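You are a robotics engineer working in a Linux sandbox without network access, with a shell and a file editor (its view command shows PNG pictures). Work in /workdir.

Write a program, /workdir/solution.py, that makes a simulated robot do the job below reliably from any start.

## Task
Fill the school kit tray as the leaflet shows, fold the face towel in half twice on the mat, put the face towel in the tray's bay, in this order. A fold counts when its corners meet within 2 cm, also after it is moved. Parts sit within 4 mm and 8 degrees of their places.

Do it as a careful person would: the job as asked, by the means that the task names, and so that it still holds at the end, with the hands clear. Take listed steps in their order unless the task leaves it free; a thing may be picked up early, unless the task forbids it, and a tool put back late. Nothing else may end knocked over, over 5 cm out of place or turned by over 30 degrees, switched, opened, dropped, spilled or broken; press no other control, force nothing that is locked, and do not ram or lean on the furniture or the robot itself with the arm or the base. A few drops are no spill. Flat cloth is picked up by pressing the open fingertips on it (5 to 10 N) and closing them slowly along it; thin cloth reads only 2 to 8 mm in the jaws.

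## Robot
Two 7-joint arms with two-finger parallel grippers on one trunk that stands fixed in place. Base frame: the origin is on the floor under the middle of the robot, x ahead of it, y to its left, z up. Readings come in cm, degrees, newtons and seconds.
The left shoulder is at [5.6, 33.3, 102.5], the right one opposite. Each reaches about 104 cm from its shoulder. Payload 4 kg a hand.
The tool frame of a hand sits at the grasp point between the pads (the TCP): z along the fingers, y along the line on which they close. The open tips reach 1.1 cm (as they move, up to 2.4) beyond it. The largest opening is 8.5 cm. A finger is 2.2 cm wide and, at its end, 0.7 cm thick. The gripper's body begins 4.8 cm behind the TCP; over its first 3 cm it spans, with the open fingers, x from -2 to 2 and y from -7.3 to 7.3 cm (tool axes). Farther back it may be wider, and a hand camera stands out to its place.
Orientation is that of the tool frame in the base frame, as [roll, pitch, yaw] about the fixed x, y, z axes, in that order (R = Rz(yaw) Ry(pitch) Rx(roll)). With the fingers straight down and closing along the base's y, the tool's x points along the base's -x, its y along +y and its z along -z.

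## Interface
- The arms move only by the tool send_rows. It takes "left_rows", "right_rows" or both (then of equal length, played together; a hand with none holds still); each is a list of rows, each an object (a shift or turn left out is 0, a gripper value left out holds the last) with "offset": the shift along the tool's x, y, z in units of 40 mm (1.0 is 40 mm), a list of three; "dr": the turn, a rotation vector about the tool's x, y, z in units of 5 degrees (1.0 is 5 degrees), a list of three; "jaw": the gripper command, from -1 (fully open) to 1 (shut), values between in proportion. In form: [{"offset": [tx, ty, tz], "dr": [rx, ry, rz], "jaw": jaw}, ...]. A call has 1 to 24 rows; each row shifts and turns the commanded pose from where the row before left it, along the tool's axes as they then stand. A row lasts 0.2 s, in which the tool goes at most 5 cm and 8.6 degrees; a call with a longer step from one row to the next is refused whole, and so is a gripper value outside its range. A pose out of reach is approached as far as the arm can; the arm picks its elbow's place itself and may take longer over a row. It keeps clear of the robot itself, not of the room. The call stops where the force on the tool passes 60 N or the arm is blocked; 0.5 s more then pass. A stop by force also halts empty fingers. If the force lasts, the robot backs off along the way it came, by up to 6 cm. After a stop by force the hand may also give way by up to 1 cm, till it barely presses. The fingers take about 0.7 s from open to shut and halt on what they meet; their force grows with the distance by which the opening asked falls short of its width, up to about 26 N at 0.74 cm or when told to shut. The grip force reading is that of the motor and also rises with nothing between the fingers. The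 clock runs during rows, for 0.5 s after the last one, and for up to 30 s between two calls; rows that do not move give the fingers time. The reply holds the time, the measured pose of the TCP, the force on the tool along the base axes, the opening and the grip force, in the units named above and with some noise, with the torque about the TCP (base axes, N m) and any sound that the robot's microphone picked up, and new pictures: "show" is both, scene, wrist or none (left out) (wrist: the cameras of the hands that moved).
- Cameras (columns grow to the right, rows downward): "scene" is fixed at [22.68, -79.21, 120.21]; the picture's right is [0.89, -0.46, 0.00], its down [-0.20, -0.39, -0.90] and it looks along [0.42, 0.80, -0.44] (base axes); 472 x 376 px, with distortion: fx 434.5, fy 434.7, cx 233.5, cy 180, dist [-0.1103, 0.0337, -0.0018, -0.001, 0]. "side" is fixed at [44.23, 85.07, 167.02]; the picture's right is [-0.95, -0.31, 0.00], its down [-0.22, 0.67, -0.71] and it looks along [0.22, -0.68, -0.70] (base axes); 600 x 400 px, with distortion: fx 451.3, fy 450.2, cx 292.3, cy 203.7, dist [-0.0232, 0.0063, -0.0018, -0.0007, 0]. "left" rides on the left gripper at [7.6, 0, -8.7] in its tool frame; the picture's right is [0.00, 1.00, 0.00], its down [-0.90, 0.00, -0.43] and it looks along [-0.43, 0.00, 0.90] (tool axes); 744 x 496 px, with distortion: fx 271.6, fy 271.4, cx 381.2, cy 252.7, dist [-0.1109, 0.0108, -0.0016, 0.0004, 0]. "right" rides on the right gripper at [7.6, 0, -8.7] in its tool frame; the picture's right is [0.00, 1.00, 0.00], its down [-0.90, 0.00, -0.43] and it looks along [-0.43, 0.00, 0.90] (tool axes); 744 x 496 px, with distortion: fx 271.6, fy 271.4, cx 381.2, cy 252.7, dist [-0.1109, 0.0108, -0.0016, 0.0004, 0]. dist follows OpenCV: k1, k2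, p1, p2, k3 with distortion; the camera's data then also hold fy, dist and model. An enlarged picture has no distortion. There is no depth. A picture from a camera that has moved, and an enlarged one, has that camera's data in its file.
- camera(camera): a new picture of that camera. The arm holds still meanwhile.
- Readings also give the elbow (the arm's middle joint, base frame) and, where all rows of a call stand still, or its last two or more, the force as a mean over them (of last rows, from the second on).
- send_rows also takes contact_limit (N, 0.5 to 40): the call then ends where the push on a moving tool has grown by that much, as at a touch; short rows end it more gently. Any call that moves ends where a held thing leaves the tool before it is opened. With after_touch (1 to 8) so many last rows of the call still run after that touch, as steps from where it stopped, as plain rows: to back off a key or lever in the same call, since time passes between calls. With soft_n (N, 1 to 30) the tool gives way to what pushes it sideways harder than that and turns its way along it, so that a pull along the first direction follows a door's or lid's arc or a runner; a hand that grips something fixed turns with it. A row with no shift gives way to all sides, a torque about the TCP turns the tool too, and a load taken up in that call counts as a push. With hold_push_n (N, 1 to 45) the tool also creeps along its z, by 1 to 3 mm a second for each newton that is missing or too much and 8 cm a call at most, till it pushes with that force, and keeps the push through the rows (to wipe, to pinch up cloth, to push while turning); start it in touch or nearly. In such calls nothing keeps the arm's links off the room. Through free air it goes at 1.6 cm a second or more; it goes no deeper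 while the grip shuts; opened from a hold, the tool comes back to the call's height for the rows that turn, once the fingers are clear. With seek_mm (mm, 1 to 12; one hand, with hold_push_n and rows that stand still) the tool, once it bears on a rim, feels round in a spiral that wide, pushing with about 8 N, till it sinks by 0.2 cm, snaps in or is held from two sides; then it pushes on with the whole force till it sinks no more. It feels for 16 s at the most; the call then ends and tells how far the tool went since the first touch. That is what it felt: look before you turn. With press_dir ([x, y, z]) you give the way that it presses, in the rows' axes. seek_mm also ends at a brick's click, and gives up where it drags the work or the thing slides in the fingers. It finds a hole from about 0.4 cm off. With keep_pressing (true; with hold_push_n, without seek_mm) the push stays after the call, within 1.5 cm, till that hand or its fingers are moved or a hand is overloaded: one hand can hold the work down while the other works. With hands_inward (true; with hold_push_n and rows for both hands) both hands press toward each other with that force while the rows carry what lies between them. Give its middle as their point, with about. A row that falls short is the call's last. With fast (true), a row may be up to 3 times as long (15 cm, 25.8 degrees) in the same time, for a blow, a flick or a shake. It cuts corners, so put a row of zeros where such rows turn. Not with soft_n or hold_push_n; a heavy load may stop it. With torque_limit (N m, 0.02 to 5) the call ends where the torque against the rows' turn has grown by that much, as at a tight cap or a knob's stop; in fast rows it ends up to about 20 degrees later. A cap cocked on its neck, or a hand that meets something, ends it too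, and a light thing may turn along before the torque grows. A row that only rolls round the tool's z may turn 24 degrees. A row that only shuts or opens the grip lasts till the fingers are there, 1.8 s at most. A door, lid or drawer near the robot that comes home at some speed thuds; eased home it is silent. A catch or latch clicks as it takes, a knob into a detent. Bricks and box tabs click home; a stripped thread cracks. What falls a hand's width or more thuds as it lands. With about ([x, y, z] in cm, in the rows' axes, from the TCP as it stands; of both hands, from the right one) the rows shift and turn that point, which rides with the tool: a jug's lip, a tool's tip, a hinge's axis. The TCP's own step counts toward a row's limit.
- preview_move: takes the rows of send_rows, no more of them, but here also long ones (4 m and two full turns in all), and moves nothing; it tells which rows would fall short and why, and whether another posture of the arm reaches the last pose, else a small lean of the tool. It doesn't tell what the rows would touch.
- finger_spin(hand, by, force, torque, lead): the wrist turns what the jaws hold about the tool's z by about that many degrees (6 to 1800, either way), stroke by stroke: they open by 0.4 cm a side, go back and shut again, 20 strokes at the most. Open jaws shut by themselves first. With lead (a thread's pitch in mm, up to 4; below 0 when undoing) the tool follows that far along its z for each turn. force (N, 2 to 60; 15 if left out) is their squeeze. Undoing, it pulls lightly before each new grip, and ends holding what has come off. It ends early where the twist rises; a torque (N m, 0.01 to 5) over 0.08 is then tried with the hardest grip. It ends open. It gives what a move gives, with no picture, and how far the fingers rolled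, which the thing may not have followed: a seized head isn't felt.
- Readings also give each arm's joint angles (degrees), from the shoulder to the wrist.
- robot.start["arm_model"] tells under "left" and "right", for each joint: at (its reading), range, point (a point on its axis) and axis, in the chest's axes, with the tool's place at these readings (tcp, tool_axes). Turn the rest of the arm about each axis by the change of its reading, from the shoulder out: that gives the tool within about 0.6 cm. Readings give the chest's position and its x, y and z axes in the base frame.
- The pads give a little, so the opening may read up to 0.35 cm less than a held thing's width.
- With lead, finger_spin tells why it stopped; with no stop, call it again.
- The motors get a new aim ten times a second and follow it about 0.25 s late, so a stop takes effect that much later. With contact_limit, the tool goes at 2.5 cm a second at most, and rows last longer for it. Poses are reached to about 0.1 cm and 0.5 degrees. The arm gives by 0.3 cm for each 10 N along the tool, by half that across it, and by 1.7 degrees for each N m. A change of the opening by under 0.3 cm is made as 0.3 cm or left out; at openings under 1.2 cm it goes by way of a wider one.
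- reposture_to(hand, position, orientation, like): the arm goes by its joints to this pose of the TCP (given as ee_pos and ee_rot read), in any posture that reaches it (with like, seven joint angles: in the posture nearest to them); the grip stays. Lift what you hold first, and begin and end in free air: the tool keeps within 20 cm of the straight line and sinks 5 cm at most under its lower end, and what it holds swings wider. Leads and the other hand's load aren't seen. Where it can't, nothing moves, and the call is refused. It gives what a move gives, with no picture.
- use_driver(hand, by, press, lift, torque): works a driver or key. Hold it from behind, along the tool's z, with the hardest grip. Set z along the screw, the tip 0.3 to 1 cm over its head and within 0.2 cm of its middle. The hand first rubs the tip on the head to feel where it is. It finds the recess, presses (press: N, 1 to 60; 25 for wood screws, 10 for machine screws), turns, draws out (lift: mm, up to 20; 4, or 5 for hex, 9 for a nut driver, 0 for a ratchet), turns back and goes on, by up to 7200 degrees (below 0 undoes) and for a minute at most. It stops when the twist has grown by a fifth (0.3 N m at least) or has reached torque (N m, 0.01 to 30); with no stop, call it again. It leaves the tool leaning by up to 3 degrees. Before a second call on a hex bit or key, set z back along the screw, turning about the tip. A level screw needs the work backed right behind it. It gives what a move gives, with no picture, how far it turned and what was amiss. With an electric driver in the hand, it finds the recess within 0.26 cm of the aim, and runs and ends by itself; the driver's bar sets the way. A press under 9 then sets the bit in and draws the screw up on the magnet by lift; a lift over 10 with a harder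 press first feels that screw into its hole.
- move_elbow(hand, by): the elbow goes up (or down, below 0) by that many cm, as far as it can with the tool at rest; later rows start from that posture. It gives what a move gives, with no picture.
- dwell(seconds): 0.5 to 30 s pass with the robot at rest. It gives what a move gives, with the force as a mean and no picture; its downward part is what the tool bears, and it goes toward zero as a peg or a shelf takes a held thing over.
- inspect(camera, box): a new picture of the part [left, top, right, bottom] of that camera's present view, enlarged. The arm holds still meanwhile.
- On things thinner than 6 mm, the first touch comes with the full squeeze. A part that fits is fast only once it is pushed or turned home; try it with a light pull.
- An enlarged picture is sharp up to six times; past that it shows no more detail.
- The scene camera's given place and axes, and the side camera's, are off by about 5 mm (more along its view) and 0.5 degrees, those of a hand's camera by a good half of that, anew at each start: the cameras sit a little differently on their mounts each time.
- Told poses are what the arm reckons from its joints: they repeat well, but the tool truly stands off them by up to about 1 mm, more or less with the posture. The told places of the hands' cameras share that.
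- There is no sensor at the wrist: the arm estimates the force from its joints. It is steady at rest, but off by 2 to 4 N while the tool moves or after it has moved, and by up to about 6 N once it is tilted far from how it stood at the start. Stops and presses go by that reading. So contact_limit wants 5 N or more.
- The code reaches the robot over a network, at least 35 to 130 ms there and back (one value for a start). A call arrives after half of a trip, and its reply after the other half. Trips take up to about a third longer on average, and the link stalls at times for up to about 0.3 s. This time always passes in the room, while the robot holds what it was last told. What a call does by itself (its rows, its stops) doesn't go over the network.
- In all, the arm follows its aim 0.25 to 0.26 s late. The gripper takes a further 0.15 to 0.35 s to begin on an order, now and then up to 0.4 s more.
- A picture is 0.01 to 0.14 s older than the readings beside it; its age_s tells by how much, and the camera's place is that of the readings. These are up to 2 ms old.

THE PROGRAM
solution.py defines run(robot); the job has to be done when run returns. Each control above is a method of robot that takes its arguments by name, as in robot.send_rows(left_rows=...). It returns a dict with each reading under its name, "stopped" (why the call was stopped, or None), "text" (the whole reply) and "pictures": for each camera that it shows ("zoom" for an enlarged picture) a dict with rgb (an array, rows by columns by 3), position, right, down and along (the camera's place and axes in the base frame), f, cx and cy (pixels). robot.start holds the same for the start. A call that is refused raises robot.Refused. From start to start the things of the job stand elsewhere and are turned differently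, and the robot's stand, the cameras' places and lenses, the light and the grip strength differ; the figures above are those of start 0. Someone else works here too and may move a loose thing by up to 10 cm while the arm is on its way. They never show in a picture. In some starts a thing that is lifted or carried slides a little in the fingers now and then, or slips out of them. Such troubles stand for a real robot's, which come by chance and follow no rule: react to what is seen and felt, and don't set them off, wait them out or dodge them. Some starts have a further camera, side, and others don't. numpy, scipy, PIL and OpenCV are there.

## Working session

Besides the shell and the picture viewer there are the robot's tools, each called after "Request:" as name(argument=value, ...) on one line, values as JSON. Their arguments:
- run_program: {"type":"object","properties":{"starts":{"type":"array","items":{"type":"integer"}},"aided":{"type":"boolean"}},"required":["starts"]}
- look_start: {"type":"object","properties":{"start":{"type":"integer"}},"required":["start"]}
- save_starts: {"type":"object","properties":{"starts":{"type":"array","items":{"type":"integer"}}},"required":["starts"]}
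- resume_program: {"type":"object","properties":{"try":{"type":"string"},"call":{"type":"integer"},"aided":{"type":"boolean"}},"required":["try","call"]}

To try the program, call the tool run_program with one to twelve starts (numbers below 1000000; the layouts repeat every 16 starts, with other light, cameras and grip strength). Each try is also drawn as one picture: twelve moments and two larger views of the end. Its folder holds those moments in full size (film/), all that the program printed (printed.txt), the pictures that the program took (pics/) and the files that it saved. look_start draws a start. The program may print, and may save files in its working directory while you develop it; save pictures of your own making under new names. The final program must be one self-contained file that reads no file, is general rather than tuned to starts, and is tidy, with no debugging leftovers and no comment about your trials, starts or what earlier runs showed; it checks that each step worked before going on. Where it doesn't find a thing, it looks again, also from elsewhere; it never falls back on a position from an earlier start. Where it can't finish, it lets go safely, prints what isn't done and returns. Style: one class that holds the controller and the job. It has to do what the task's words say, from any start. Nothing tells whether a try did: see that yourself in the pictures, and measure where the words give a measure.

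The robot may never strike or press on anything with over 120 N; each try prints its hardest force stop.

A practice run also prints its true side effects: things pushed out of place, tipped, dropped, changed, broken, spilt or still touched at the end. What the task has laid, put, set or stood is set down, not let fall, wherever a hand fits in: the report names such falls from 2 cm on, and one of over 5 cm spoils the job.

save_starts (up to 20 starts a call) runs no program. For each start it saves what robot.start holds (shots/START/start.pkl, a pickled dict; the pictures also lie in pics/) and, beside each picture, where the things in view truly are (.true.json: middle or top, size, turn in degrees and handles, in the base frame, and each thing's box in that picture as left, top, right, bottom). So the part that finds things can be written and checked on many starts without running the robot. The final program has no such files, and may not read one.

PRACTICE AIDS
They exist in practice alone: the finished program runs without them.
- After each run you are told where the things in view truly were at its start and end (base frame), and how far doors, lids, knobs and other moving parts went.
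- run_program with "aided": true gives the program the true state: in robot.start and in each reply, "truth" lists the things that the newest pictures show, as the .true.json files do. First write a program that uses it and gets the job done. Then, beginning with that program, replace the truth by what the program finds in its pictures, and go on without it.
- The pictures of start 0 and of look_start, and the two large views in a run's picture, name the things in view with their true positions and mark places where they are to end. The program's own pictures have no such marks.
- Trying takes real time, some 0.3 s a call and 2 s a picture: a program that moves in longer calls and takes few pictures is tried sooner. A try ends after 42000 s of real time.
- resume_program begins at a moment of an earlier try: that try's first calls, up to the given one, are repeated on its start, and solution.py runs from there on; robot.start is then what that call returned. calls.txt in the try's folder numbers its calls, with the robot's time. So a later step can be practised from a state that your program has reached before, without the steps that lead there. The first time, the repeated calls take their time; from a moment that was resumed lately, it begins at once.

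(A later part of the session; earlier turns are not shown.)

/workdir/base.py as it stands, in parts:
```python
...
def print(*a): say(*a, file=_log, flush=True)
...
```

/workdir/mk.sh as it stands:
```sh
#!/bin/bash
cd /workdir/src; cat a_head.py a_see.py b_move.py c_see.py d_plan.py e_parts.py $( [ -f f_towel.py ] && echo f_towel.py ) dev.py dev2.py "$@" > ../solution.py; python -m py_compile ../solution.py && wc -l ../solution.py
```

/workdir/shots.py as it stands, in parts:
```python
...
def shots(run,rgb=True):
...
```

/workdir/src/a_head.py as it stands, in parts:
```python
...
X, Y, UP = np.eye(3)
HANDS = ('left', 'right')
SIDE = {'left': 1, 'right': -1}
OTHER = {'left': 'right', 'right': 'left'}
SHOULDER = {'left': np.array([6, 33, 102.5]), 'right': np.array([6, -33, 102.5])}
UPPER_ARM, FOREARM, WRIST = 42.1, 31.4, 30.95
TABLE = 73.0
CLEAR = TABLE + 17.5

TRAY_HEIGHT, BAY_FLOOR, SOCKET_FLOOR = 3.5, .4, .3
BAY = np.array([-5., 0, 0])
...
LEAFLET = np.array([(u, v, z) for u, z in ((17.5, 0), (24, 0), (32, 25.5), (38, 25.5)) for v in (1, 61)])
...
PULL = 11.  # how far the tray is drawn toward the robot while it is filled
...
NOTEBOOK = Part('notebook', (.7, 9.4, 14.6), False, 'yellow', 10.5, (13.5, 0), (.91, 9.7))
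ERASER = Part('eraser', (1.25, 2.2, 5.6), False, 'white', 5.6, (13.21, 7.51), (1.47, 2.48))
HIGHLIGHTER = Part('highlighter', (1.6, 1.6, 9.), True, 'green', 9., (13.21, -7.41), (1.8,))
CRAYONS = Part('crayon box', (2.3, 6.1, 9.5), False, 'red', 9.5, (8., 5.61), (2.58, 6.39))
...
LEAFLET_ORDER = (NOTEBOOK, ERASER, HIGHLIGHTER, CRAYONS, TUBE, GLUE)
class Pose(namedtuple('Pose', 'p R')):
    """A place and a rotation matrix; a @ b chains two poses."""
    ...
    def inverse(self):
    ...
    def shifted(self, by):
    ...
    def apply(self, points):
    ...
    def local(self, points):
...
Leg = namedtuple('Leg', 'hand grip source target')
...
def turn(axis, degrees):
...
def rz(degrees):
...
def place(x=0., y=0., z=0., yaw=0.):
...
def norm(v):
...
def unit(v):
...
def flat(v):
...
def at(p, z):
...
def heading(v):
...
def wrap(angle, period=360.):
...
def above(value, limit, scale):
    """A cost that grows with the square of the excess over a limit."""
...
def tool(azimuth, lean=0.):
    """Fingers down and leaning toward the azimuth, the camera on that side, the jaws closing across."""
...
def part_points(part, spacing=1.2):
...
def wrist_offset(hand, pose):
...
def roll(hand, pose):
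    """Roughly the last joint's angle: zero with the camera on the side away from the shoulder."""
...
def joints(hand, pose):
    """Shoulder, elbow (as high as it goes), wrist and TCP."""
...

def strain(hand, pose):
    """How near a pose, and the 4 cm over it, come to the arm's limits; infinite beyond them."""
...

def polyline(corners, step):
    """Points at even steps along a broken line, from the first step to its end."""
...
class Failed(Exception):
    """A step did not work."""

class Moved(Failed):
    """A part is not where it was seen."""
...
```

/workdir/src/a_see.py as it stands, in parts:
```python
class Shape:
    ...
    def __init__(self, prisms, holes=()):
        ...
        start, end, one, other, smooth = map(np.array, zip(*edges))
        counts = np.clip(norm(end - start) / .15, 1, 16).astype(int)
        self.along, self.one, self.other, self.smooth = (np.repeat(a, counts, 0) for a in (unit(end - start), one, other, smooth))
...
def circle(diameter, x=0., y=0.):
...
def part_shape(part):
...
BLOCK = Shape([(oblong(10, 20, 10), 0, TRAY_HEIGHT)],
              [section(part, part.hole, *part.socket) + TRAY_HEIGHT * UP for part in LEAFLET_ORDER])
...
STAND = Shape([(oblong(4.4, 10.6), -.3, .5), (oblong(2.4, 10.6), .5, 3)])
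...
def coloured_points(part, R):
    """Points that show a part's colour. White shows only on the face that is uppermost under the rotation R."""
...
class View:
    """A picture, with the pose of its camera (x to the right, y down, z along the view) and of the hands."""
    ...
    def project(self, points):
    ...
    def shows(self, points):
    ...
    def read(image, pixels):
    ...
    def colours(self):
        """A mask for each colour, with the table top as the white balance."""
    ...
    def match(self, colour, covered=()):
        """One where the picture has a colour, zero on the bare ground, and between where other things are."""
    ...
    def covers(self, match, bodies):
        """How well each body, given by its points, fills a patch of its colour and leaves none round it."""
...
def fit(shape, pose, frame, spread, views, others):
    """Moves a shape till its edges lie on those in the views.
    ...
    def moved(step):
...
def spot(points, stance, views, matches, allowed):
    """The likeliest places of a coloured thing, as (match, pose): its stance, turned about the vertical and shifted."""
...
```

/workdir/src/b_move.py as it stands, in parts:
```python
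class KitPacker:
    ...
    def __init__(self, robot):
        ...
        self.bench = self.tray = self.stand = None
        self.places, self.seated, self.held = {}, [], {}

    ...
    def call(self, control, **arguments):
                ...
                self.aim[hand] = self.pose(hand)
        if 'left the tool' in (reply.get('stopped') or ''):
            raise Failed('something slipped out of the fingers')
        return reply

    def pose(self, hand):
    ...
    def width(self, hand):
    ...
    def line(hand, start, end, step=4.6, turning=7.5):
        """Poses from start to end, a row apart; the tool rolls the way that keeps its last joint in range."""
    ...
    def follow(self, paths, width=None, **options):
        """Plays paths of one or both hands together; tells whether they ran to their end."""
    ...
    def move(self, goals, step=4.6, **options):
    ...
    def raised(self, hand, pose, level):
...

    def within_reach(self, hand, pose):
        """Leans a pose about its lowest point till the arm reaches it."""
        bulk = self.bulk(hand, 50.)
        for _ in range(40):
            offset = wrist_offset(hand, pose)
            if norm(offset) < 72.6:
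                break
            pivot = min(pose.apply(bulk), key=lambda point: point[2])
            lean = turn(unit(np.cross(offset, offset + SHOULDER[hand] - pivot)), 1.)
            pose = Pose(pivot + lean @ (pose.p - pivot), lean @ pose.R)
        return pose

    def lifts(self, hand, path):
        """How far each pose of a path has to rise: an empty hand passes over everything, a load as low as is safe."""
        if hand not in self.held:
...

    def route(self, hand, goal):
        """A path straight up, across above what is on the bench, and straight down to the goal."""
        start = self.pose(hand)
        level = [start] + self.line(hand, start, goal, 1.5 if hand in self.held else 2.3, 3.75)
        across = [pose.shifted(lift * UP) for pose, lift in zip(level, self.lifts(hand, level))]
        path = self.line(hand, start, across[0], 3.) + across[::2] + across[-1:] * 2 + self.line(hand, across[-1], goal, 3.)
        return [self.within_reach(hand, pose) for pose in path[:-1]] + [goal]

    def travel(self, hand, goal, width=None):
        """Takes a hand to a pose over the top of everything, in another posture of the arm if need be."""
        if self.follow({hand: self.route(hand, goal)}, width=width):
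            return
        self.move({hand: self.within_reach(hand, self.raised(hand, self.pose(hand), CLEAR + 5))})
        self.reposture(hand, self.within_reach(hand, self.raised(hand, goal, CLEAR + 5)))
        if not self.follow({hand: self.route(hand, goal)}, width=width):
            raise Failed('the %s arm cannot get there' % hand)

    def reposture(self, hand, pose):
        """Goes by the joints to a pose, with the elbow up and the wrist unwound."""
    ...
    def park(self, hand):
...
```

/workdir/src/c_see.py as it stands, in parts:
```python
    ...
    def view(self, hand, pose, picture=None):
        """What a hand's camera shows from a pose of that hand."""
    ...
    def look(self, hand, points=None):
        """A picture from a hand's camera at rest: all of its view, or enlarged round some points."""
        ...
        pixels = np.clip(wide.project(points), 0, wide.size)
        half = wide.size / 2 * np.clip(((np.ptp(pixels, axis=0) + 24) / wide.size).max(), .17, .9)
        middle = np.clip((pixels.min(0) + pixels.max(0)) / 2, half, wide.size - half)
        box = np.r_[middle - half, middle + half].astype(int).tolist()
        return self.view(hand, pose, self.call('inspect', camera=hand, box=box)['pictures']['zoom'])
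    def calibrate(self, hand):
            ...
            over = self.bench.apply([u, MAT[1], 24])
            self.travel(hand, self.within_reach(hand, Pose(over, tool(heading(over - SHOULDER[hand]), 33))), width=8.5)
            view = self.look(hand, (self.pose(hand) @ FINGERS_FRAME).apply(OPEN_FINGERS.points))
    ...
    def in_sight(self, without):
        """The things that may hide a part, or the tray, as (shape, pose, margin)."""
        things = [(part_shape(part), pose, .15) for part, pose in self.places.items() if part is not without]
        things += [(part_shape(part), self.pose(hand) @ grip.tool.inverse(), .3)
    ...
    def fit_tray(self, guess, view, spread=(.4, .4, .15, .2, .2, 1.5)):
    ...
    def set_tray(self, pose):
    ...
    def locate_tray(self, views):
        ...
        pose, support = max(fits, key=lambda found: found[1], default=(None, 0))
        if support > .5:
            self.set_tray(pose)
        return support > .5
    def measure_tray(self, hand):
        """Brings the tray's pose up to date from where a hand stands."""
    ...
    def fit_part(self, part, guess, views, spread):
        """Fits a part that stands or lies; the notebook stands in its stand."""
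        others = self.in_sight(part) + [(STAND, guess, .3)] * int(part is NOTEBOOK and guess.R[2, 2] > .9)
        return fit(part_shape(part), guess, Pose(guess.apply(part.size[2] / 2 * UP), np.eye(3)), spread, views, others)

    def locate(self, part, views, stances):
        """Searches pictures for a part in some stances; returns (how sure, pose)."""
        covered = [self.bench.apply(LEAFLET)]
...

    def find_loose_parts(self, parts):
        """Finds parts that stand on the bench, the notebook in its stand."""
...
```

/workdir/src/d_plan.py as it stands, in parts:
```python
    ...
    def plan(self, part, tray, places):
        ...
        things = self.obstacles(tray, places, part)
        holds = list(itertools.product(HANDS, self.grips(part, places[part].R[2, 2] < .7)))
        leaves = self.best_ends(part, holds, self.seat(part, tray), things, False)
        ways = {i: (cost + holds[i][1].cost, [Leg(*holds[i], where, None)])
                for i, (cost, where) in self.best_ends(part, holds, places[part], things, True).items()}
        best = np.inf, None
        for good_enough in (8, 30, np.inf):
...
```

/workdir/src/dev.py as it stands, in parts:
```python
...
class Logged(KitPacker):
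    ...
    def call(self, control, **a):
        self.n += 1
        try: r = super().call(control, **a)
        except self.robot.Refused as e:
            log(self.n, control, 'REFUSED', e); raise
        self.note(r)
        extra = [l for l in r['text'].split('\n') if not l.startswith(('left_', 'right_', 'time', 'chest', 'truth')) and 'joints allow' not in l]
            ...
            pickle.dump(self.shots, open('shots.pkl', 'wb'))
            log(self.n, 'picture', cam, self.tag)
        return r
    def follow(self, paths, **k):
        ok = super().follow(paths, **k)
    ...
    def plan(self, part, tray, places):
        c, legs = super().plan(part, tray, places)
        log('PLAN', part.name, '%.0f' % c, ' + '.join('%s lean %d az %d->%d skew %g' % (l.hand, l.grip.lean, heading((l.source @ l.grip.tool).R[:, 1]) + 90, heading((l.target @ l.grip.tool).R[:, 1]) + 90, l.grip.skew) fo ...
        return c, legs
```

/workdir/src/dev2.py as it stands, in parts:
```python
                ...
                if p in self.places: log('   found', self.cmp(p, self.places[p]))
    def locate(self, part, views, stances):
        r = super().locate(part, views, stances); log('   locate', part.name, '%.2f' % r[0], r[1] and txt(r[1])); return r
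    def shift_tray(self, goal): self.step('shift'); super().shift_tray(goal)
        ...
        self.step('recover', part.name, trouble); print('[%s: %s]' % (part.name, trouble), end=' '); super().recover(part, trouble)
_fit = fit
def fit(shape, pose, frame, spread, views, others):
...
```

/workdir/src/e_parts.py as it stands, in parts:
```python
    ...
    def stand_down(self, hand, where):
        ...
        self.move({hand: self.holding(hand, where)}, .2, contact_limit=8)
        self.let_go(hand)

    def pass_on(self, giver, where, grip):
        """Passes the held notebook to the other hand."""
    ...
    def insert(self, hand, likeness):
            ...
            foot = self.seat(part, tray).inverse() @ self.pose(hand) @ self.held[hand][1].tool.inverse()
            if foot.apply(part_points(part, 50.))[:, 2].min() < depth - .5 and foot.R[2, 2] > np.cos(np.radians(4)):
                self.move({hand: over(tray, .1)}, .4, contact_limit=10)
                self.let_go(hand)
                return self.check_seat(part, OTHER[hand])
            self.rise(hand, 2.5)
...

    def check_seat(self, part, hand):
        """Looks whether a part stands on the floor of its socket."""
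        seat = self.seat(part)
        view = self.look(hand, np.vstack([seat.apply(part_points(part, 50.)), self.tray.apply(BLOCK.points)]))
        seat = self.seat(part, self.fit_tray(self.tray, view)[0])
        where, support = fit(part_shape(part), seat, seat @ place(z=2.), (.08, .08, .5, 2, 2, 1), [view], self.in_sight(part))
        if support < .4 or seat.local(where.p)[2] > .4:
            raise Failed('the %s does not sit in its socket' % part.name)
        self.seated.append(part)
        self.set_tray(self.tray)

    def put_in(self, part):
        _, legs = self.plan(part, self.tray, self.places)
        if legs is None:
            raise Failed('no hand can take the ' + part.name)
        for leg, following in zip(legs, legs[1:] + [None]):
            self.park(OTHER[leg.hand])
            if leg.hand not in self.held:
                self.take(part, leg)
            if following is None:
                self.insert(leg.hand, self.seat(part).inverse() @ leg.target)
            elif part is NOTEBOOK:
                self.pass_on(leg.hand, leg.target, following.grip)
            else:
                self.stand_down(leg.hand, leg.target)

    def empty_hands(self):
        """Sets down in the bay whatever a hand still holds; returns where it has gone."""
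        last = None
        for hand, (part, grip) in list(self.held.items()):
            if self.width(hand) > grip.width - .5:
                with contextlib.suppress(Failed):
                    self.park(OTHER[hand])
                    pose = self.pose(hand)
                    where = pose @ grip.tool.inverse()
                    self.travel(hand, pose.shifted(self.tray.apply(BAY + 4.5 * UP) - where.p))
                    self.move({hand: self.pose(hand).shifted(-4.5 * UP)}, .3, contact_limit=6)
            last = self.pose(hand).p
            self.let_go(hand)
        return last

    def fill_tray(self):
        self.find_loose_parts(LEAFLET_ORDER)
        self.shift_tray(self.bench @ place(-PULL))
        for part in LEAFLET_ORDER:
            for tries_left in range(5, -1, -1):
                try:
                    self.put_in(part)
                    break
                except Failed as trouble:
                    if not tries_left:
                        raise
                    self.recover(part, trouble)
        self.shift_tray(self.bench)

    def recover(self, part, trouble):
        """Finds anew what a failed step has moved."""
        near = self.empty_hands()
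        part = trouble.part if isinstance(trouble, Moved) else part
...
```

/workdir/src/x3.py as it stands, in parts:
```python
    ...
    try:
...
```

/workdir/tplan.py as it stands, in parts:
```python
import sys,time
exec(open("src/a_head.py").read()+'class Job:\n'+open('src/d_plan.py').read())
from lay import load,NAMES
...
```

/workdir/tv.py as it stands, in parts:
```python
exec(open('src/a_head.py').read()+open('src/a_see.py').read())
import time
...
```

```bash
cd /workdir; cat > t11.py <<'EOF'
from t10 import *
import glob
for part in (HIGHLIGHTER,CRAYONS):
  for run in sorted(glob.glob('runs/018*')):
    M=mounts(run); k=0
    for s in shots(run):
        if s['tag'] not in ('survey','take '+part.name) or s['cam']=='zoom' and s['tag']=='survey': continue
        t=tr(s,TRUE[part])
        if not t or t['tilt']>3: continue
        v=view(s,M[s['of']]); p=true_pose(s,part); eye=p.local(v.pose.p)
        if norm(eye[:2])<12 or norm(eye)>40: continue
        zs=np.linspace(.5,part.size[2]-.5,9)
        if part.round: pts=np.array([[*(flat(eye)[:2]*.8),z] for z in zs])[:,None]
        else:
            if abs(eye[0])<8: continue
            pts=np.array([[[1.15*np.sign(eye[0]),y,z] for y in np.linspace(-2.6,2.6,14)] for z in zs])
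        if not v.shows(p.apply(pts)).all(): continue
        uv=v.project(p.apply(pts)); c=View.read(v.rgb.astype(np.float32),uv)
        if part.round: print(run[-2:],s['n'],c.sum(2).mean(1).astype(int))
        else:
            f=lambda names: View.read(np.any([v.colours[n] for n in names],0).astype(np.float32),uv).mean(1)
            print(run[-2:],s['n'],np.sign(eye[0]),'red',f(['red']).round(1),'bgy',f(['blue','green','mat','teal','yellow','purple']).round(1))
        k+=1
        if k>2: break
EOF
python t11.py
```

```text
16 166 [372 363 336 219 258 276 187 199 195]
16 169 [255 246 230 189 187 210 131 141 145]
16 183 [375 362 284 209 258 280 192 198 196]
18 23 [177 165 123 109 181 218 223 220 172]
21 299 [463 452 457 264 323 345 227 255 261]
21 302 [240 239 228 123 150 170 107 122 131]
21 332 [423 412 396 260 284 315 213 230 231]
23 142 [472 464 458 326 331 376 337 263 273]
23 146 [265 253 248 129 178 209 120 139 154]
23 163 [468 457 456 319 325 368 305 260 269]
21 299 1.0 red [0.  0.  0.  0.1 0.1 0.3 1.  0.1 0.5] bgy [1.  1.  0.9 0.3 0.3 0.1 0.  0.  0. ]
21 332 1.0 red [0.  0.  0.  0.  0.1 0.3 1.  0.1 0.4] bgy [1.  1.  1.  0.3 0.3 0.1 0.  0.  0. ]
21 365 1.0 red [0.  0.  0.  0.  0.1 0.3 1.  0.2 0.5] bgy [1.  1.  0.8 0.3 0.3 0.2 0.  0.  0. ]
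23 146 1.0 red [0.  0.  0.  0.  0.1 0.6 1.  0.2 1. ] bgy [0.1 0.4 0.5 0.4 0.4 0.  0.  0.  0. ]
23 167 1.0 red [0.  0.  0.  0.  0.1 0.6 1.  0.1 1. ] bgy [0.1 0.3 0.4 0.4 0.3 0.  0.  0.  0. ]
23 193 1.0 red [0.  0.  0.  0.  0.1 0.8 1.  0.2 1. ] bgy [0.1 0.6 0.5 0.4 0.4 0.  0.  0.  0. ]
```

```bash
cd /workdir; python - <<'EOF'
def edit(p, *pairs):
    s=open(p).read()
    for a,b in pairs:
        assert s.count(a)==1,(p,a,s.count(a)); s=s.replace(a,b)
    open(p,'w').write(s)
s=open('src/a_head.py').read()
a=s.index('def strain('); b=s.index('def polyline')
edit('src/a_head.py',
("TRAY_HEIGHT, BAY_FLOOR, SOCKET_FLOOR = 3.5, .4, .3","TRAY_HEIGHT, FLOOR = 3.5, .4"),
(s[a:b],'''def wrist_angles(hand, pose):
    """How far the wrist bends toward the shoulder, how far it bends in all, and how far the tool is twisted."""
    shoulder, elbow, wrist, _ = joints(hand, pose)
    forearm, fingers = unit(wrist - elbow), pose.R[:, 2]
    inward = np.cross(flat(np.cross(UP, wrist - shoulder)), forearm)
    twist = heading(np.cross(np.cross(forearm, fingers), fingers) @ pose.R * -1)
    return np.degrees(np.arctan2(fingers @ inward, fingers @ forearm)), np.degrees(np.arccos(fingers @ forearm)), twist


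def strain(hand, pose):
    """How near a pose, and the 4 cm over it, come to the arm's limits; infinite beyond them."""
    offset = wrist_offset(hand, pose)
    span = norm(offset)
    if not 28 < span < 72.4 or norm(offset + 4 * UP) > 72.9:
        return np.inf
    inward, bend, twist = wrist_angles(hand, pose)
    twist = max(abs(twist), abs(roll(hand, pose)))
    if inward < LEAST_BEND or bend > 110 or twist > 150:
        return np.inf
    return above(span, 66, 3) + above(-span, -36, 3) + above(-inward, -16, 4) + above(bend, 90, 10) + above(twist, 80, 35)


'''),
("TABLE = 73.0","LEAST_BEND = 6.  # the wrist flips where it straightens\nTABLE = 73.0"))
import re
for f in ('a_see','b_move','c_see','d_plan','e_parts'):
    p='src/%s.py'%f; s=open(p).read(); s=s.replace('SOCKET_FLOOR','FLOOR').replace('BAY_FLOOR','FLOOR'); open(p,'w').write(s)
edit('src/a_see.py',("norm(end - start) / .15, 1, 16)","norm(end - start) / .15, 1, 28)"))
EOF
cat > t12.py <<'EOF'
exec(open('src/a_head.py').read())
import pickle,re,glob
np.set_printoptions(suppress=True,precision=0,linewidth=200)
from shots import shots
E=[]
for run in sorted(glob.glob('runs/018*')):
    Q={}
    for l in open(run+'/log.txt'):
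        m=re.match(r'(\d+) t\d+ \w+ \d+ ([LR]) .* q (\[.*?\])',l)
        if m: Q[int(m[1]),m[2]]=eval(m[3])
    for s in shots(run):
        h=s['of']; ks=[k for k in Q if k[0]<s['n'] and k[1]==h[0].upper()]
        q=Q[max(ks)]; p=Pose(*s['poses'][h]); w=wrist_angles(h,p)
        E.append([SIDE[h],*w,roll(h,p),q[4],q[5],q[6]])
E=np.array(E); print(E[::14])
EOF
python t12.py
```

```text
[[   1.   48.   48.   14.  -12.    5.   48.  -13.]
 [   1.   -1.   44. -134.   70.  -52.   11.  111.]
 [  -1.   82.   82.   72.  -75.   36.   84.   65.]
 [   1.   20.   21.   29.  -16.   -5.   20.   -6.]
 [   1.   34.   37.   45.  -33.  -17.   36.  -13.]
 [   1.   84.   84.  -25.   25.   -5.   84.   27.]
 [   1.   30.   35.   96.  -70.  -20.   32.  -43.]
 [  -1.    4.   46.  133.  -73.   39.   13.   30.]
 [  -1.   54.   62.  105.  -85.   37.   59.   49.]
 [  -1.   47.   52.   69.  -57.   39.   53.   29.]
 [   1.   28.   28.    1.   -0.  -24.   30.   19.]
 [   1.    8.   51. -138.   78.  -77.   40.  135.]
 [   1.   20.   57. -140.   85.  -79.   62.  141.]
 [   1.   71.   73.  -66.   64.  -54.   78.   73.]
 [   1.   59.   61.   61.  -55.  -50.   69.  -30.]
 [  -1.   54.   54.   66.  -60.  -53.   68.   92.]
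 [  -1.   59.   59.   65.  -60.  -48.   71.   88.]
 [  -1.   52.   53.  -75.   69.  -50.   70.  -23.]
 [   1.   76.   76.  -16.   16.  -23.   78.   29.]
 [  -1.    4.   47.  132.  -73.  -79.   36.  130.]
 [  -1.   45.   46.   24.  -21.  -15.   46.   26.]
 [   1.   33.   35.  -45.   32. -118.  -50.  166.]]
```

```bash
cd /workdir; cat > ed.py <<'EOF'
def edit(p, *pairs):
    p='/workdir/src/'+p; s=open(p).read()
    for a,b in pairs:
        assert s.count(a)==1,(p,a,s.count(a)); s=s.replace(a,b)
    open(p,'w').write(s)
def method(p,name,text):
    """replace a method (or top-level function) by text"""
    import re
    p='/workdir/src/'+p; s=open(p).read()
    m=re.search(r'^((?: {4})?)(@\w+[^\n]*\n\1)?def %s\('%name,s,re.M); ind=m[1]
    e=re.compile(r'\n\n+(?=%s\S)'%ind).search(s,m.end())
    end=e.start() if e else len(s.rstrip('\n'))
    new=s[:m.start()]+text.strip('\n')+s[end:] if text.strip() else s[:m.start()].rstrip('\n')+s[end:]
    open(p,'w').write(new)
EOF
python - <<'EOF'
from ed import *
edit('a_head.py',("heading(np.cross(np.cross(forearm, fingers), fingers) @ pose.R * -1)","wrap(heading(np.cross(forearm, fingers) @ pose.R) + 90)"))
method('a_see.py','stances','''
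def stances(part, slopes=(0,)):
    """The ways in which a part rests on a level: standing, or lying with one end raised by a slope."""
    lying = [turn(Y, 90 - slope) @ rz(spin) for slope in slopes for spin in (0, 90)[:1 + (part in (ERASER, CRAYONS))]]
    return [Pose(-(part_points(part, .4) @ R[2]).min() * UP, R) for R in [np.eye(3)] * (0 in slopes) + lying]


def middle(part, pose):
    return pose.apply(part.size[2] / 2 * UP)


def reversed_ends(part, pose):
    """A lying part's pose with its ends changed over."""
    return pose @ Pose(part.size[2] * UP, turn(Y if part is NOTEBOOK else X, 180))
''')
edit('b_move.py',
("self.places, self.seated, self.held = {}, [], {}","self.places, self.seated, self.held, self.astray = {}, [], {}, {}"),
('''        if 'left the tool' in (reply.get('stopped') or ''):
            raise Failed('something slipped out of the fingers')
        return reply
''','''        if 'left the tool' in (reply.get('stopped') or ''):
            raise Failed('something slipped out of the fingers')
        return reply
'''))
method('b_move.py','within_reach','''
    def within_reach(self, hand, pose):
        """Leans a pose about its lowest point till the arm reaches it with a bent wrist."""
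        bulk = self.bulk(hand, 50.)
        for _ in range(60):
            offset = wrist_offset(hand, pose)
            too_far = norm(offset) > 72.6
            if not too_far and wrist_angles(hand, pose)[0] >= LEAST_BEND:
                break
            pivot = min(pose.apply(bulk), key=lambda point: point[2])
            lean = turn(unit(np.cross(offset, offset + SHOULDER[hand] - pivot)) if too_far else flat(np.cross(UP, offset)), 1.)
            pose = Pose(pivot + lean @ (pose.p - pivot), lean @ pose.R)
        return pose
''')
method('b_move.py','route','''
    def route(self, hand, goal):
        """A path straight up, across above what is on the bench, and straight down to the goal."""
        start = self.pose(hand)
        level = [start] + self.line(hand, start, goal, 1.5 if hand in self.held else 2.3, 3.75)
        for i in range(1, len(level) - 1):
            inward = wrist_angles(hand, level[i])[0]
            lean = np.clip(20 - inward, 0, 3 * min(i, len(level) - 1 - i))
            level[i] = Pose(level[i].p, turn(flat(np.cross(UP, wrist_offset(hand, level[i]))), lean) @ level[i].R)
        across = [pose.shifted(lift * UP) for pose, lift in zip(level, self.lifts(hand, level))]
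        path = self.line(hand, start, across[0], 3.) + across[::2] + across[-1:] * 2 + self.line(hand, across[-1], goal, 3.)
        return [self.within_reach(hand, pose) for pose in path[:-1]] + [goal]
''')
method('b_move.py','travel','''
    def travel(self, hand, goal, width=None):
        """Takes a hand to a pose over the top of everything, in another posture of the arm if need be."""
        if hand not in self.held and self.state[hand + '_joint angles'][5] < -LEAST_BEND:
            self.unwind(hand)
        if not self.follow({hand: self.route(hand, goal)}, width=width):
            self.unwind(hand)
            if not self.follow({hand: self.route(hand, goal)}, width=width):
                raise Failed('the %s arm cannot get there' % hand)
''')
method('b_move.py','reposture','''
    def unwind(self, hand):
        """Goes by the joints, high over the bench, to a posture with the elbow up and the wrist unwound."""
        self.move({hand: self.within_reach(hand, self.raised(hand, self.pose(hand), CLEAR + 6))})
        for ahead, aside, lean in ((45, 0, 0), (40, 0, 25), (50, 15, 45), (35, -15, 45)):
            here = self.pose(hand)
            azimuth = np.clip(SIDE[hand] * heading(here.p - SHOULDER[hand]), -15, 45) * SIDE[hand] + aside
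            pose = self.raised(hand, Pose(at(SHOULDER[hand] + ahead * rz(azimuth)[:, 0], 0), tool(azimuth)), CLEAR + 10)
            like = [-SIDE[hand] * azimuth, 10, 0, 100, 0, 65, 0]
            with contextlib.suppress(self.robot.Refused):
                self.call('reposture_to', hand=hand, position=pose.p.tolist(), like=[float(angle) for angle in like],
                          orientation=Rotation.from_matrix(pose.R).as_euler('xyz', degrees=True).tolist())
                return
            straighter = Pose(pose.p + .5 * lean * rz(azimuth)[:, 0], turn(rz(azimuth)[:, 1], -lean) @ tool(heading(here.R[:, 0])))
            self.move({hand: straighter})
''')
edit('c_see.py',
("half = wide.size / 2 * np.clip(((np.ptp(pixels, axis=0) + 24) / wide.size).max(), .17, .9)",
 "least = max(.17, 4.5 / norm(points - wide.pose.p).min())\n        half = wide.size / 2 * np.clip(((np.ptp(pixels, axis=0) + 24) / wide.size).max(), least, .9)"),
("middle = np.clip((pixels.min(0) + pixels.max(0)) / 2, half, wide.size - half)\n        box = np.r_[middle - half, middle + half]",
 "centre = np.clip((pixels.min(0) + pixels.max(0)) / 2, half, wide.size - half)\n        box = np.r_[centre - half, centre + half]"),
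("things = [(part_shape(part), pose, .15) for part, pose in self.places.items() if part is not without]",
 "things = [(part_shape(part), pose, .03 if part in self.seated else .15)\n                  for part, pose in self.places.items() if part is not without]"),
("if support > .5:\n                self.held","if support > .4:\n                self.held"),
("others = self.in_sight(part) + [(STAND, guess, .3)] * int(part is NOTEBOOK and guess.R[2, 2] > .9)\n        return fit(part_shape(part), guess, Pose(guess.apply(part.size[2] / 2 * UP), np.eye(3)), spread, views, others)",
 "others = self.in_sight(part) + [(STAND, guess, .3)] * int(part is NOTEBOOK and guess.R[2, 2] > .9)\n        pose, support = fit(part_shape(part), guess, Pose(middle(part, guess), np.eye(3)), spread, views, others)\n        if part.round and pose.R[2, 2] < .9:\n            pose = pose @ place(yaw=heading(-pose.R[2]))\n        return pose, support"),
)
method('c_see.py','locate','''
    def locate(self, part, views, stances, spread=(.5, .5, .15, .5, .5, 10)):
        """Searches pictures for a part in some stances; returns (how sure, pose)."""
        covered = [self.bench.apply(LEAFLET)]
        covered += [pose.apply(part_points(other, 50.) * 1.05) for other, pose in self.places.items() if other is not part]
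        matches = [view.match(part.colour, covered if part.colour == 'white' else []) for view in views]

        def tried(guess):
            if guess.R[2, 2] > .9 and guess.R[:, 0] @ self.bench.R[:, 0] < 0:  # what stands faces the robot
                guess = guess @ place(yaw=180)
            pose, support = self.fit_part(part, guess, views, spread)
            body = pose.apply(coloured_points(part, pose.R))[None]
            cover = [view.covers(match, body)[0] for view, match in zip(views, matches)]
            return support * min(1, max(cover) / .7) * np.clip(min(cover) / .25, 0, 1), pose

        found = [(0., None)]
        for stance in stances:
            points = coloured_points(part, stance.R)
            for _, guess in spot(points, stance.shifted((TABLE + .3) * UP), views, matches, self.on_table):
                centre = guess.apply(points.mean(0))
                if part is not NOTEBOOK or stance.R[2, 2] < .9:
                    guess = guess.shifted((self.ground(centre) - TABLE - .3) * UP)
                found.append(tried(guess))
                if part.round and part.cap < part.size[2] and stance.R[2, 2] < .9:
                    found.append(tried(reversed_ends(part, guess).shifted((part.size[2] - part.cap) * guess.R[:, 2])))
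        best = max(found, key=lambda option: option[0])
        return max(best, tried(best[1]), key=lambda option: option[0]) if best[0] else best
''')
method('c_see.py','survey','''
    def free_hand(self, pose):
        """The empty hand that is nearest to a pose; the other one makes room for it."""
        hand = min((hand for hand in HANDS if hand not in self.held), key=lambda hand: norm(wrist_offset(hand, pose)))
        self.park(OTHER[hand])
        return hand

    def survey(self, near):
        """Yields pictures of the bench from above, the last three at a time: first near a point, then farther off."""
        spots = [self.bench @ Pose(np.array([u, v, 25.]), tool(0, 32))
                 for u, v in ((-16, -5), (-5, 8), (-16, 24), (-5, 40), (-16, 56), (-5, 76), (-16, 86), (4, 66))]
        views = []
        for pose in sorted(spots, key=lambda pose: norm((pose.p + 9 * self.bench.R[:, 0] - near)[:2])):
            hand = self.free_hand(pose)
            self.travel(hand, self.within_reach(hand, pose), width=8.5)
            views.append(self.look(hand))
            yield views[-3:]

    def examine(self, part, point):
        """Looks from three sides at a point where a part may be; tells whether it has found its pose."""
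        hand = self.free_hand(Pose(point, tool(0)))
        azimuth, views = heading(point - SHOULDER[hand]), []
        for offset in ((-3, -8, 0), (-15, 0, 0), (-3, 8, 0)):
            pose = Pose(at(point + rz(azimuth) @ offset, CLEAR + 2), tool(azimuth, 25))
            self.travel(hand, self.within_reach(hand, pose), width=8.5)
            views.append(self.look(hand, point + circle(part.size[2] + 8)))
        seat, support = self.fit_seated(part, views)
        if support > .5 and seat:
            self.seated.append(part)
            self.set_tray(self.tray)
            return True
        found = [self.locate(part, views, stances(part), (.5, .5, .4, 3, 3, 10))]
        if found[0][0] < .65:
            found.append(self.locate(part, views, stances(part, (-22, 22)), (.7, .7, 1, 9, 9, 10)))
        sure, pose = max(found, key=lambda option: option[0])
        if sure > .4:
            self.places[part] = self.head_first(part, pose, views) if pose.R[2, 2] < .7 else pose
        return sure > .4

    @staticmethod
    def head_first(part, pose, views):
        """Tells the ends of a lying part apart: toward its foot it shows more green."""
        lead = 0.
        for view in views:
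            eye = pose.local(view.pose.p) - part.size[2] / 2 * UP
            face = flat(eye) * part.size[0] / 2 if part.round else np.sign(eye[0]) * part.size[0] / 2 * X
            across = np.linspace(-.4, .4, 15)[:, None] * part.size[1] * np.cross(UP, unit(face))
            green = view.read(view.rgb[..., 1], view.project(pose.apply([face + across + share * part.size[2] * UP for share in (.27, .73)])))
            lead += unit(eye) @ unit(face) * (green[0].mean() - green[1].mean())
        return pose if lead > 0 else reversed_ends(part, pose)

    def fit_seated(self, part, views):
        """Whether a part, looked for in its socket, stands on the socket's floor; and how well the views bear that out."""
        seat = self.seat(part)
        pose, support = fit(part_shape(part), seat, seat @ place(z=2.), (.12, .12, .4, 2, 2, 1), views, self.in_sight(part))
        offset = seat.local(pose.p)
        return norm(offset[:2]) < .5 and abs(offset[2]) < .4, support

    def find_strays(self):
        """Finds the parts that have fallen or been moved."""
        for part, near in list(self.astray.items()):
            tried = [near] if part in self.places else []
            self.places.pop(part, None)
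            if not (tried and self.examine(part, near)):
                for views in self.survey(near):
                    sure, pose = max((self.locate(part, some, stances(part)) for some in (views[-1:], views[-2:])), key=lambda option: option[0])
                    if sure > .25 and all(norm(middle(part, pose) - point) > 4 for point in tried):
                        tried.append(middle(part, pose))
                        if self.examine(part, tried[-1]):
                            break
                else:
                    raise Failed('the %s is not to be found' % part.name)
            if part is NOTEBOOK and self.places[part].R[2, 2] > .9 and part not in self.seated:
                self.stand = self.places[part]
            del self.astray[part]
''')
method('c_see.py','find_loose_parts','''
    def find_loose_parts(self):
        """Finds the parts that stand on the bench, the notebook in its stand."""
        for views in self.survey(self.bench.apply([0, 65, 0])):
            for part in sorted(set(LEAFLET_ORDER) - set(self.places), key=lambda part: part is ERASER) * (len(views) > 1):
                sure, pose = self.locate(part, views, [place()])
                if sure > .52:
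                    self.places[part] = pose
            if len(self.places) == len(LEAFLET_ORDER):
                break
        self.stand = self.places.get(NOTEBOOK)
        self.astray = {part: self.bench.apply([0, 65, 0]) for part in LEAFLET_ORDER if part not in self.places}
''')
EOF
```

```text
(no output)
```

```bash
cd /workdir; python - <<'EOF'
from ed import *
method('b_move.py','unwind','''
    def unwind(self, hand):
        """Draws a hand back, high over the bench, and gives the arm its plain posture: elbow up, wrist unwound."""
        self.move({hand: self.within_reach(hand, self.raised(hand, self.pose(hand), CLEAR + 6))})
        here, azimuth = self.pose(hand), 5 * SIDE[hand]
        spot = at(SHOULDER[hand] + 40 * rz(azimuth)[:, 0], CLEAR + 16)
        self.move({hand: Pose(spot, tool(azimuth + roll(hand, here) * -.8))})
        for lean in (0, 45):
            with contextlib.suppress(self.robot.Refused):
                orientation = Rotation.from_matrix(tool(azimuth, lean)).as_euler('xyz', degrees=True)
                return self.call('reposture_to', hand=hand, position=spot.tolist(), orientation=orientation.tolist(),
                                 like=[-5., 10., 0., 100., 0., 65. - lean, 0.])
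            here = self.pose(hand)
            wrist = here.p - WRIST * here.R[:, 2]
            swing = np.cross(here.R[:, 2], unit(wrist - self.state[hand + '_elbow']))
            R = turn(unit(swing), np.degrees(np.arcsin(norm(swing)))) @ here.R
            self.move({hand: Pose(spot, R)})
''')
s=open('src/e_parts.py').read()
edit('e_parts.py',
('''                self.let_go(hand)
                return self.check_seat(part, OTHER[hand])
''','''                self.let_go(hand)
                return self.check_seat(part, hand)
'''),
("            if foot.apply(part_points(part, 50.))[:, 2].min() < depth - .5 and foot.R[2, 2] > np.cos(np.radians(4)):\n                self.move({hand: over(tray, .1)}, .4, contact_limit=10)",
 "            if foot.apply(part_points(part, 50.))[:, 2].min() < depth - .5 and foot.R[2, 2] > np.cos(np.radians(4)):\n                self.move({hand: over(tray, .05)}, .4, contact_limit=10)"),
)
method('e_parts.py','check_seat','''
    def check_seat(self, part, hand):
        """Looks with both hands whether a part stands on the floor of its socket."""
        self.move({hand: self.within_reach(hand, self.pose(hand).shifted(3 * UP))})
        points = np.vstack([self.seat(part).apply(part_points(part, 50.)), self.tray.apply(BLOCK.points)])
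        views = [self.look(each, points) for each in (hand, OTHER[hand])]
        for view in views:
            seen, support = self.fit_tray(self.tray, view)
            view.pose = self.tray @ seen.inverse() @ view.pose if support > .4 else view.pose
        seated, support = self.fit_seated(part, views)
        if not seated or support < .4:
            raise Moved(part)
        self.seated.append(part)
        self.set_tray(self.tray)
''')
method('e_parts.py','put_in','''
    def put_in(self, part):
        _, legs = self.plan(part, self.tray, self.places)
        if legs is None:
            raise Failed('no hand can take the ' + part.name)
        for leg, following in zip(legs, legs[1:] + [None]):
            self.park(OTHER[leg.hand])
            if leg.hand not in self.held:
                self.take(part, leg)
            if following is None:
                self.insert(leg.hand, self.seat(part).inverse() @ leg.target)
            elif part is NOTEBOOK:
                self.pass_on(leg.hand, leg.target, following.grip)
            else:
                self.stand_down(leg.hand, leg.target)
''')
method('e_parts.py','empty_hands','''
    def empty_hands(self):
        """Sets down in the bay whatever a hand still holds."""
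        for hand, (part, grip) in list(self.held.items()):
            with contextlib.suppress(Failed):
                self.park(OTHER[hand])
                pose = self.pose(hand)
                points = (pose @ grip.tool.inverse()).apply(part_points(part, 50.))
                self.travel(hand, pose.shifted(self.tray.apply(BAY + 4.5 * UP) - at(points.mean(0), points[:, 2].min())))
                self.move({hand: self.pose(hand).shifted(-4.3 * UP)}, .3, contact_limit=6)
            if hand in self.held:
                self.let_go(hand)
                self.astray[part] = middle(part, self.places[part])
''')
method('e_parts.py','fill_tray','''
    def fill_tray(self):
        self.find_loose_parts()
        self.shift_tray(self.bench @ place(-PULL))
        for part in LEAFLET_ORDER:
            troubles = []
            while part not in self.seated:
                try:
                    self.recover(troubles)
                    if part not in self.seated:
                        self.put_in(part)
                except Failed as trouble:
                    troubles.append(trouble)
                    if len(troubles) > 7:
                        raise
        self.shift_tray(self.bench)
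''')
method('e_parts.py','recover','''
    def recover(self, troubles):
        """Finds anew what failed steps may have moved; after two failures in a row a held part is set down."""
        if troubles and isinstance(troubles[-1], Moved):
            part = troubles[-1].part
            self.astray[part] = middle(part, self.places[part])
        for hand, (part, grip) in list(self.held.items()):
            if self.width(hand) < grip.width - .5 or isinstance(troubles[-1], Slipped):
                self.astray[part] = at(self.pose(hand).p, TABLE)
                del self.held[hand]
        if len(troubles) % 2 == 0 and NOTEBOOK in self.seated:
            self.empty_hands()
        if troubles:
            over = self.tray @ Pose(np.array([-6, 0, 22.]), tool(0, 32))
            hand = self.free_hand(over)
            self.travel(hand, self.within_reach(hand, over), width=8.5)
            self.measure_tray(hand)
        self.find_strays()
''')
edit('b_move.py',("raise Failed('something slipped out of the fingers')","raise Slipped('something slipped out of the fingers')"))
edit('a_head.py',('''class Moved(Failed):''','''class Slipped(Failed):
    """A thing has slipped out of the fingers."""


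class Moved(Failed):'''))
edit('d_plan.py',
('''        leaves = self.best_ends(part, holds, self.seat(part, tray), things, False)
        ways = {i: (cost + holds[i][1].cost, [Leg(*holds[i], where, None)])
                for i, (cost, where) in self.best_ends(part, holds, places[part], things, True).items()}
''','''        if self.held:
            holds += [(hand, grip._replace(skew=0)) for hand, (_, grip) in self.held.items()]
            ways = {len(holds) - 1: (0, [Leg(*holds[-1], None, None)])}
        else:
            ways = {i: (cost + holds[i][1].cost, [Leg(*holds[i], where, None)])
                    for i, (cost, where) in self.best_ends(part, holds, places[part], things, True).items()}
        leaves = self.best_ends(part, holds, self.seat(part, tray), things, False)
'''),
("self.grips(part, places[part].R[2, 2] < .7)","self.grips(part, part in places and places[part].R[2, 2] < .7)"))
edit('dev.py',
('''        try: r = super().call(control, **a)
        except self.robot.Refused as e:
            log(self.n, control, 'REFUSED', e); raise
''','''        slip = None
        try: r = super().call(control, **a)
        except self.robot.Refused as e:
            log(self.n, control, 'REFUSED', e); raise
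        except Failed as e:
            slip = e; r = self.state; r['pictures'] = {}
'''),
("            log(self.n, 'picture', cam, self.tag)\n","            log(self.n, 'picture', cam, self.tag)\n        if slip: raise slip\n"),
("heading((l.source @ l.grip.tool).R[:, 1]) + 90","heading(((l.source or l.target) @ l.grip.tool).R[:, 1]) + 90"))
s=open('src/dev2.py').read()
a=s.index('    def survey('); b=s.index('    def locate(')
s=s[:a]+'''    def find_loose_parts(self):
        self.step('survey'); super().find_loose_parts()
        for p in self.places: log('   found', self.cmp(p, self.places[p]))
    def examine(self, part, point):
        self.step('examine', part.name, point); r = super().examine(part, point)
        log('   examined', r and self.cmp(part, self.places[part])); return r
    def unwind(self, hand): self.step('unwind'); print('[unwind]', end=' '); super().unwind(hand)
'''+s[b:]
s=s.replace("def locate(self, part, views, stances):\n        r = super().locate(part, views, stances)","def locate(self, part, *a):\n        r = super().locate(part, *a)")
a=s.index('    def recover('); b=s.index('_fit = fit')
s=s[:a]+'''    def recover(self, troubles):
        if troubles: self.step('recover', troubles[-1]); print('[%d: %s]' % (len(self.seated), troubles[-1]), end=' ')
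        super().recover(troubles)
'''+s[b:]
open('src/dev2.py','w').write(s)
EOF
cat tplan.py; ./mk.sh x3.py
```

```text
import sys,time
exec(open("src/a_head.py").read()+'class Job:\n'+open('src/d_plan.py').read())
from lay import load,NAMES
np.set_printoptions(precision=1,suppress=True)
pull=float(sys.argv[1])
for s in map(int,sys.argv[2:]):
    d,T=load(s); j=Job(); b=T["tray's bay"]; j.bench=place(*b['top'][:2],TABLE,b['yaw']+90)@place(5)
    j.tray=j.bench@place(-pull)
    places={p:place(*T[n]['centre'][:2],T[n]['foot_top_z'][0],T[n]['yaw']+90) for p,n in zip(LEAFLET_ORDER,NAMES)}
    j.stand=places[NOTEBOOK]; out=[];t0=time.time()
    for p in LEAFLET_ORDER:
        c,legs=j.plan(p,j.tray,places)
        out.append('%s %.0f '%(p.name[:2],c)+'+'.join('%s%d/%d%s'%(l.hand[0].upper(),l.grip.lean,heading((l.target@l.grip.tool).R[:,1])+90,('s%g'%l.grip.skew if l.grip.skew else '')+('_' if l.grip.cost-(l.grip.lean/40)**2-l.grip.width/3>1 and p is not NOTEBOOK else '')) for l in legs or [] if l)+('T' if legs and len(legs)>1 and legs[0].target.p[2]==TABLE else ''))
        places[p]=j.seat(p)
    print(s,' | '.join(out),'%.0fs'%(time.time()-t0),flush=True)
1402 ../solution.py
```

```bash
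cd /workdir; sed -i "s/'class Job:\\\\n'/'class Job:\\\\n    held={}\\\\n'/" tplan.py; (python tplan.py 11 0 1 2 3 4 5 6 7 > /tmp/a.txt &  python tplan.py 11 8 9 10 11 12 13 14 15 > /tmp/b.txt; wait); cat /tmp/a.txt /tmp/b.txt
```

```text
0 no 11 L-45/74+R20/89 | er 12 L27/-59+R-15/89 | hi 5 R20/45 | cr 11 L27/-60+R0/0 | pe 1 R20/45 | gl 9 L27/-59+R10/59 12s
1 no 22 R50/74+L-45/89+R0/270 | er 20 L-15/105+R27/270T | hi 10 L35/-59+R10/59 | cr 11 L35/-60+R0/0 | pe 2 R20/45 | gl 7 R35/59 13s
2 no 1 L20/-45 | er 14 L-15/255+L20/-45 | hi 24 L0/45+L42/45 | cr 2 L10/45 | pe 5 L10/14 | gl 14 L20/30_ 4s
3 no 27 L60/254s-1+R20/270 | er 12 L27/-59+R-15/89 | hi 4 R20/45 | cr 3 R27/270 | pe 1 R20/45 | gl 7 R35/59 7s
4 no 12 L-45/104+R0/89 | er 13 L20/-59+R-15/89 | hi 9 L20/-59+R10/75 | cr 6 L35/0 | pe 7 R35/45 | gl 9 L20/-59+R10/59 10s
5 no 13 L-45/89+R0/89 | er 16 L-15/75+R10/270 | hi 9 L10/-45+R10/75 | cr 4 L27/270 | pe 6 L27/-45_ | gl 9 L10/-45+R10/59 10s
6 no 1 L20/-45 | er 1 L10/-45 | hi 24 L0/45+L42/45 | cr 2 L10/45 | pe 3 L20/45 | gl 14 L20/30_ 4s
7 no 1 L20/-45 | er 8 L10/-45 | hi 19 L42/45 | cr 3 L0/45 | pe 4 L20/45 | gl 13 R42/60 5s
8 no 11 L-45/74+R20/89 | er 11 L27/-60+R-15/89 | hi 7 R35/45 | cr 3 R20/0 | pe 10 L27/-59+R0/0 | gl 3 R27/59 9s
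9 no 5 L10/-45 | er 8 L0/45+L20/-45 | hi 23 R50/45 | cr 2 L10/45 | pe 3 L20/45 | gl 13 L20/30_ 4s
10 no 14 L-45/74+R20/270 | er 27 L0/135+R42/270T | hi 11 L35/-59+R10/59 | cr 12 L35/-60+R0/0 | pe 3 R27/45 | gl 1 R10/59 11s
11 no 11 L-45/74+R20/89 | er 15 L20/-45+R-15/89 | hi 9 L27/-59+R10/75 | cr 11 L27/-60+R0/0 | pe 10 L27/-59+R0/0 | gl 2 R27/59 10s
12 no 11 L-45/89+R0/89 | er 13 L27/-60+R-15/89 | hi 8 R35/45 | cr 5 R27/270 | pe 10 L27/-59+R0/0 | gl 2 R27/59 10s
13 no 10 L-45/74+R20/89 | er 13 L20/-75+R10/270 | hi 9 L20/-59+R10/75 | cr 8 L35/270 | pe 9 L35/-45_ | gl 2 R27/59 10s
14 no 10 L-45/74+R20/89 | er 12 L20/-45+R10/270 | hi 9 L20/-59+R10/75 | cr 4 R27/270 | pe 9 L35/-45_ | gl 6 R35/59 11s
15 no 12 L-45/74+R20/89 | er 12 R20/45+R10/270 | hi 10 L27/-59+R10/75 | cr 5 R27/0 | pe 10 L27/-59+R0/0 | gl 4 R27/59 12s
```

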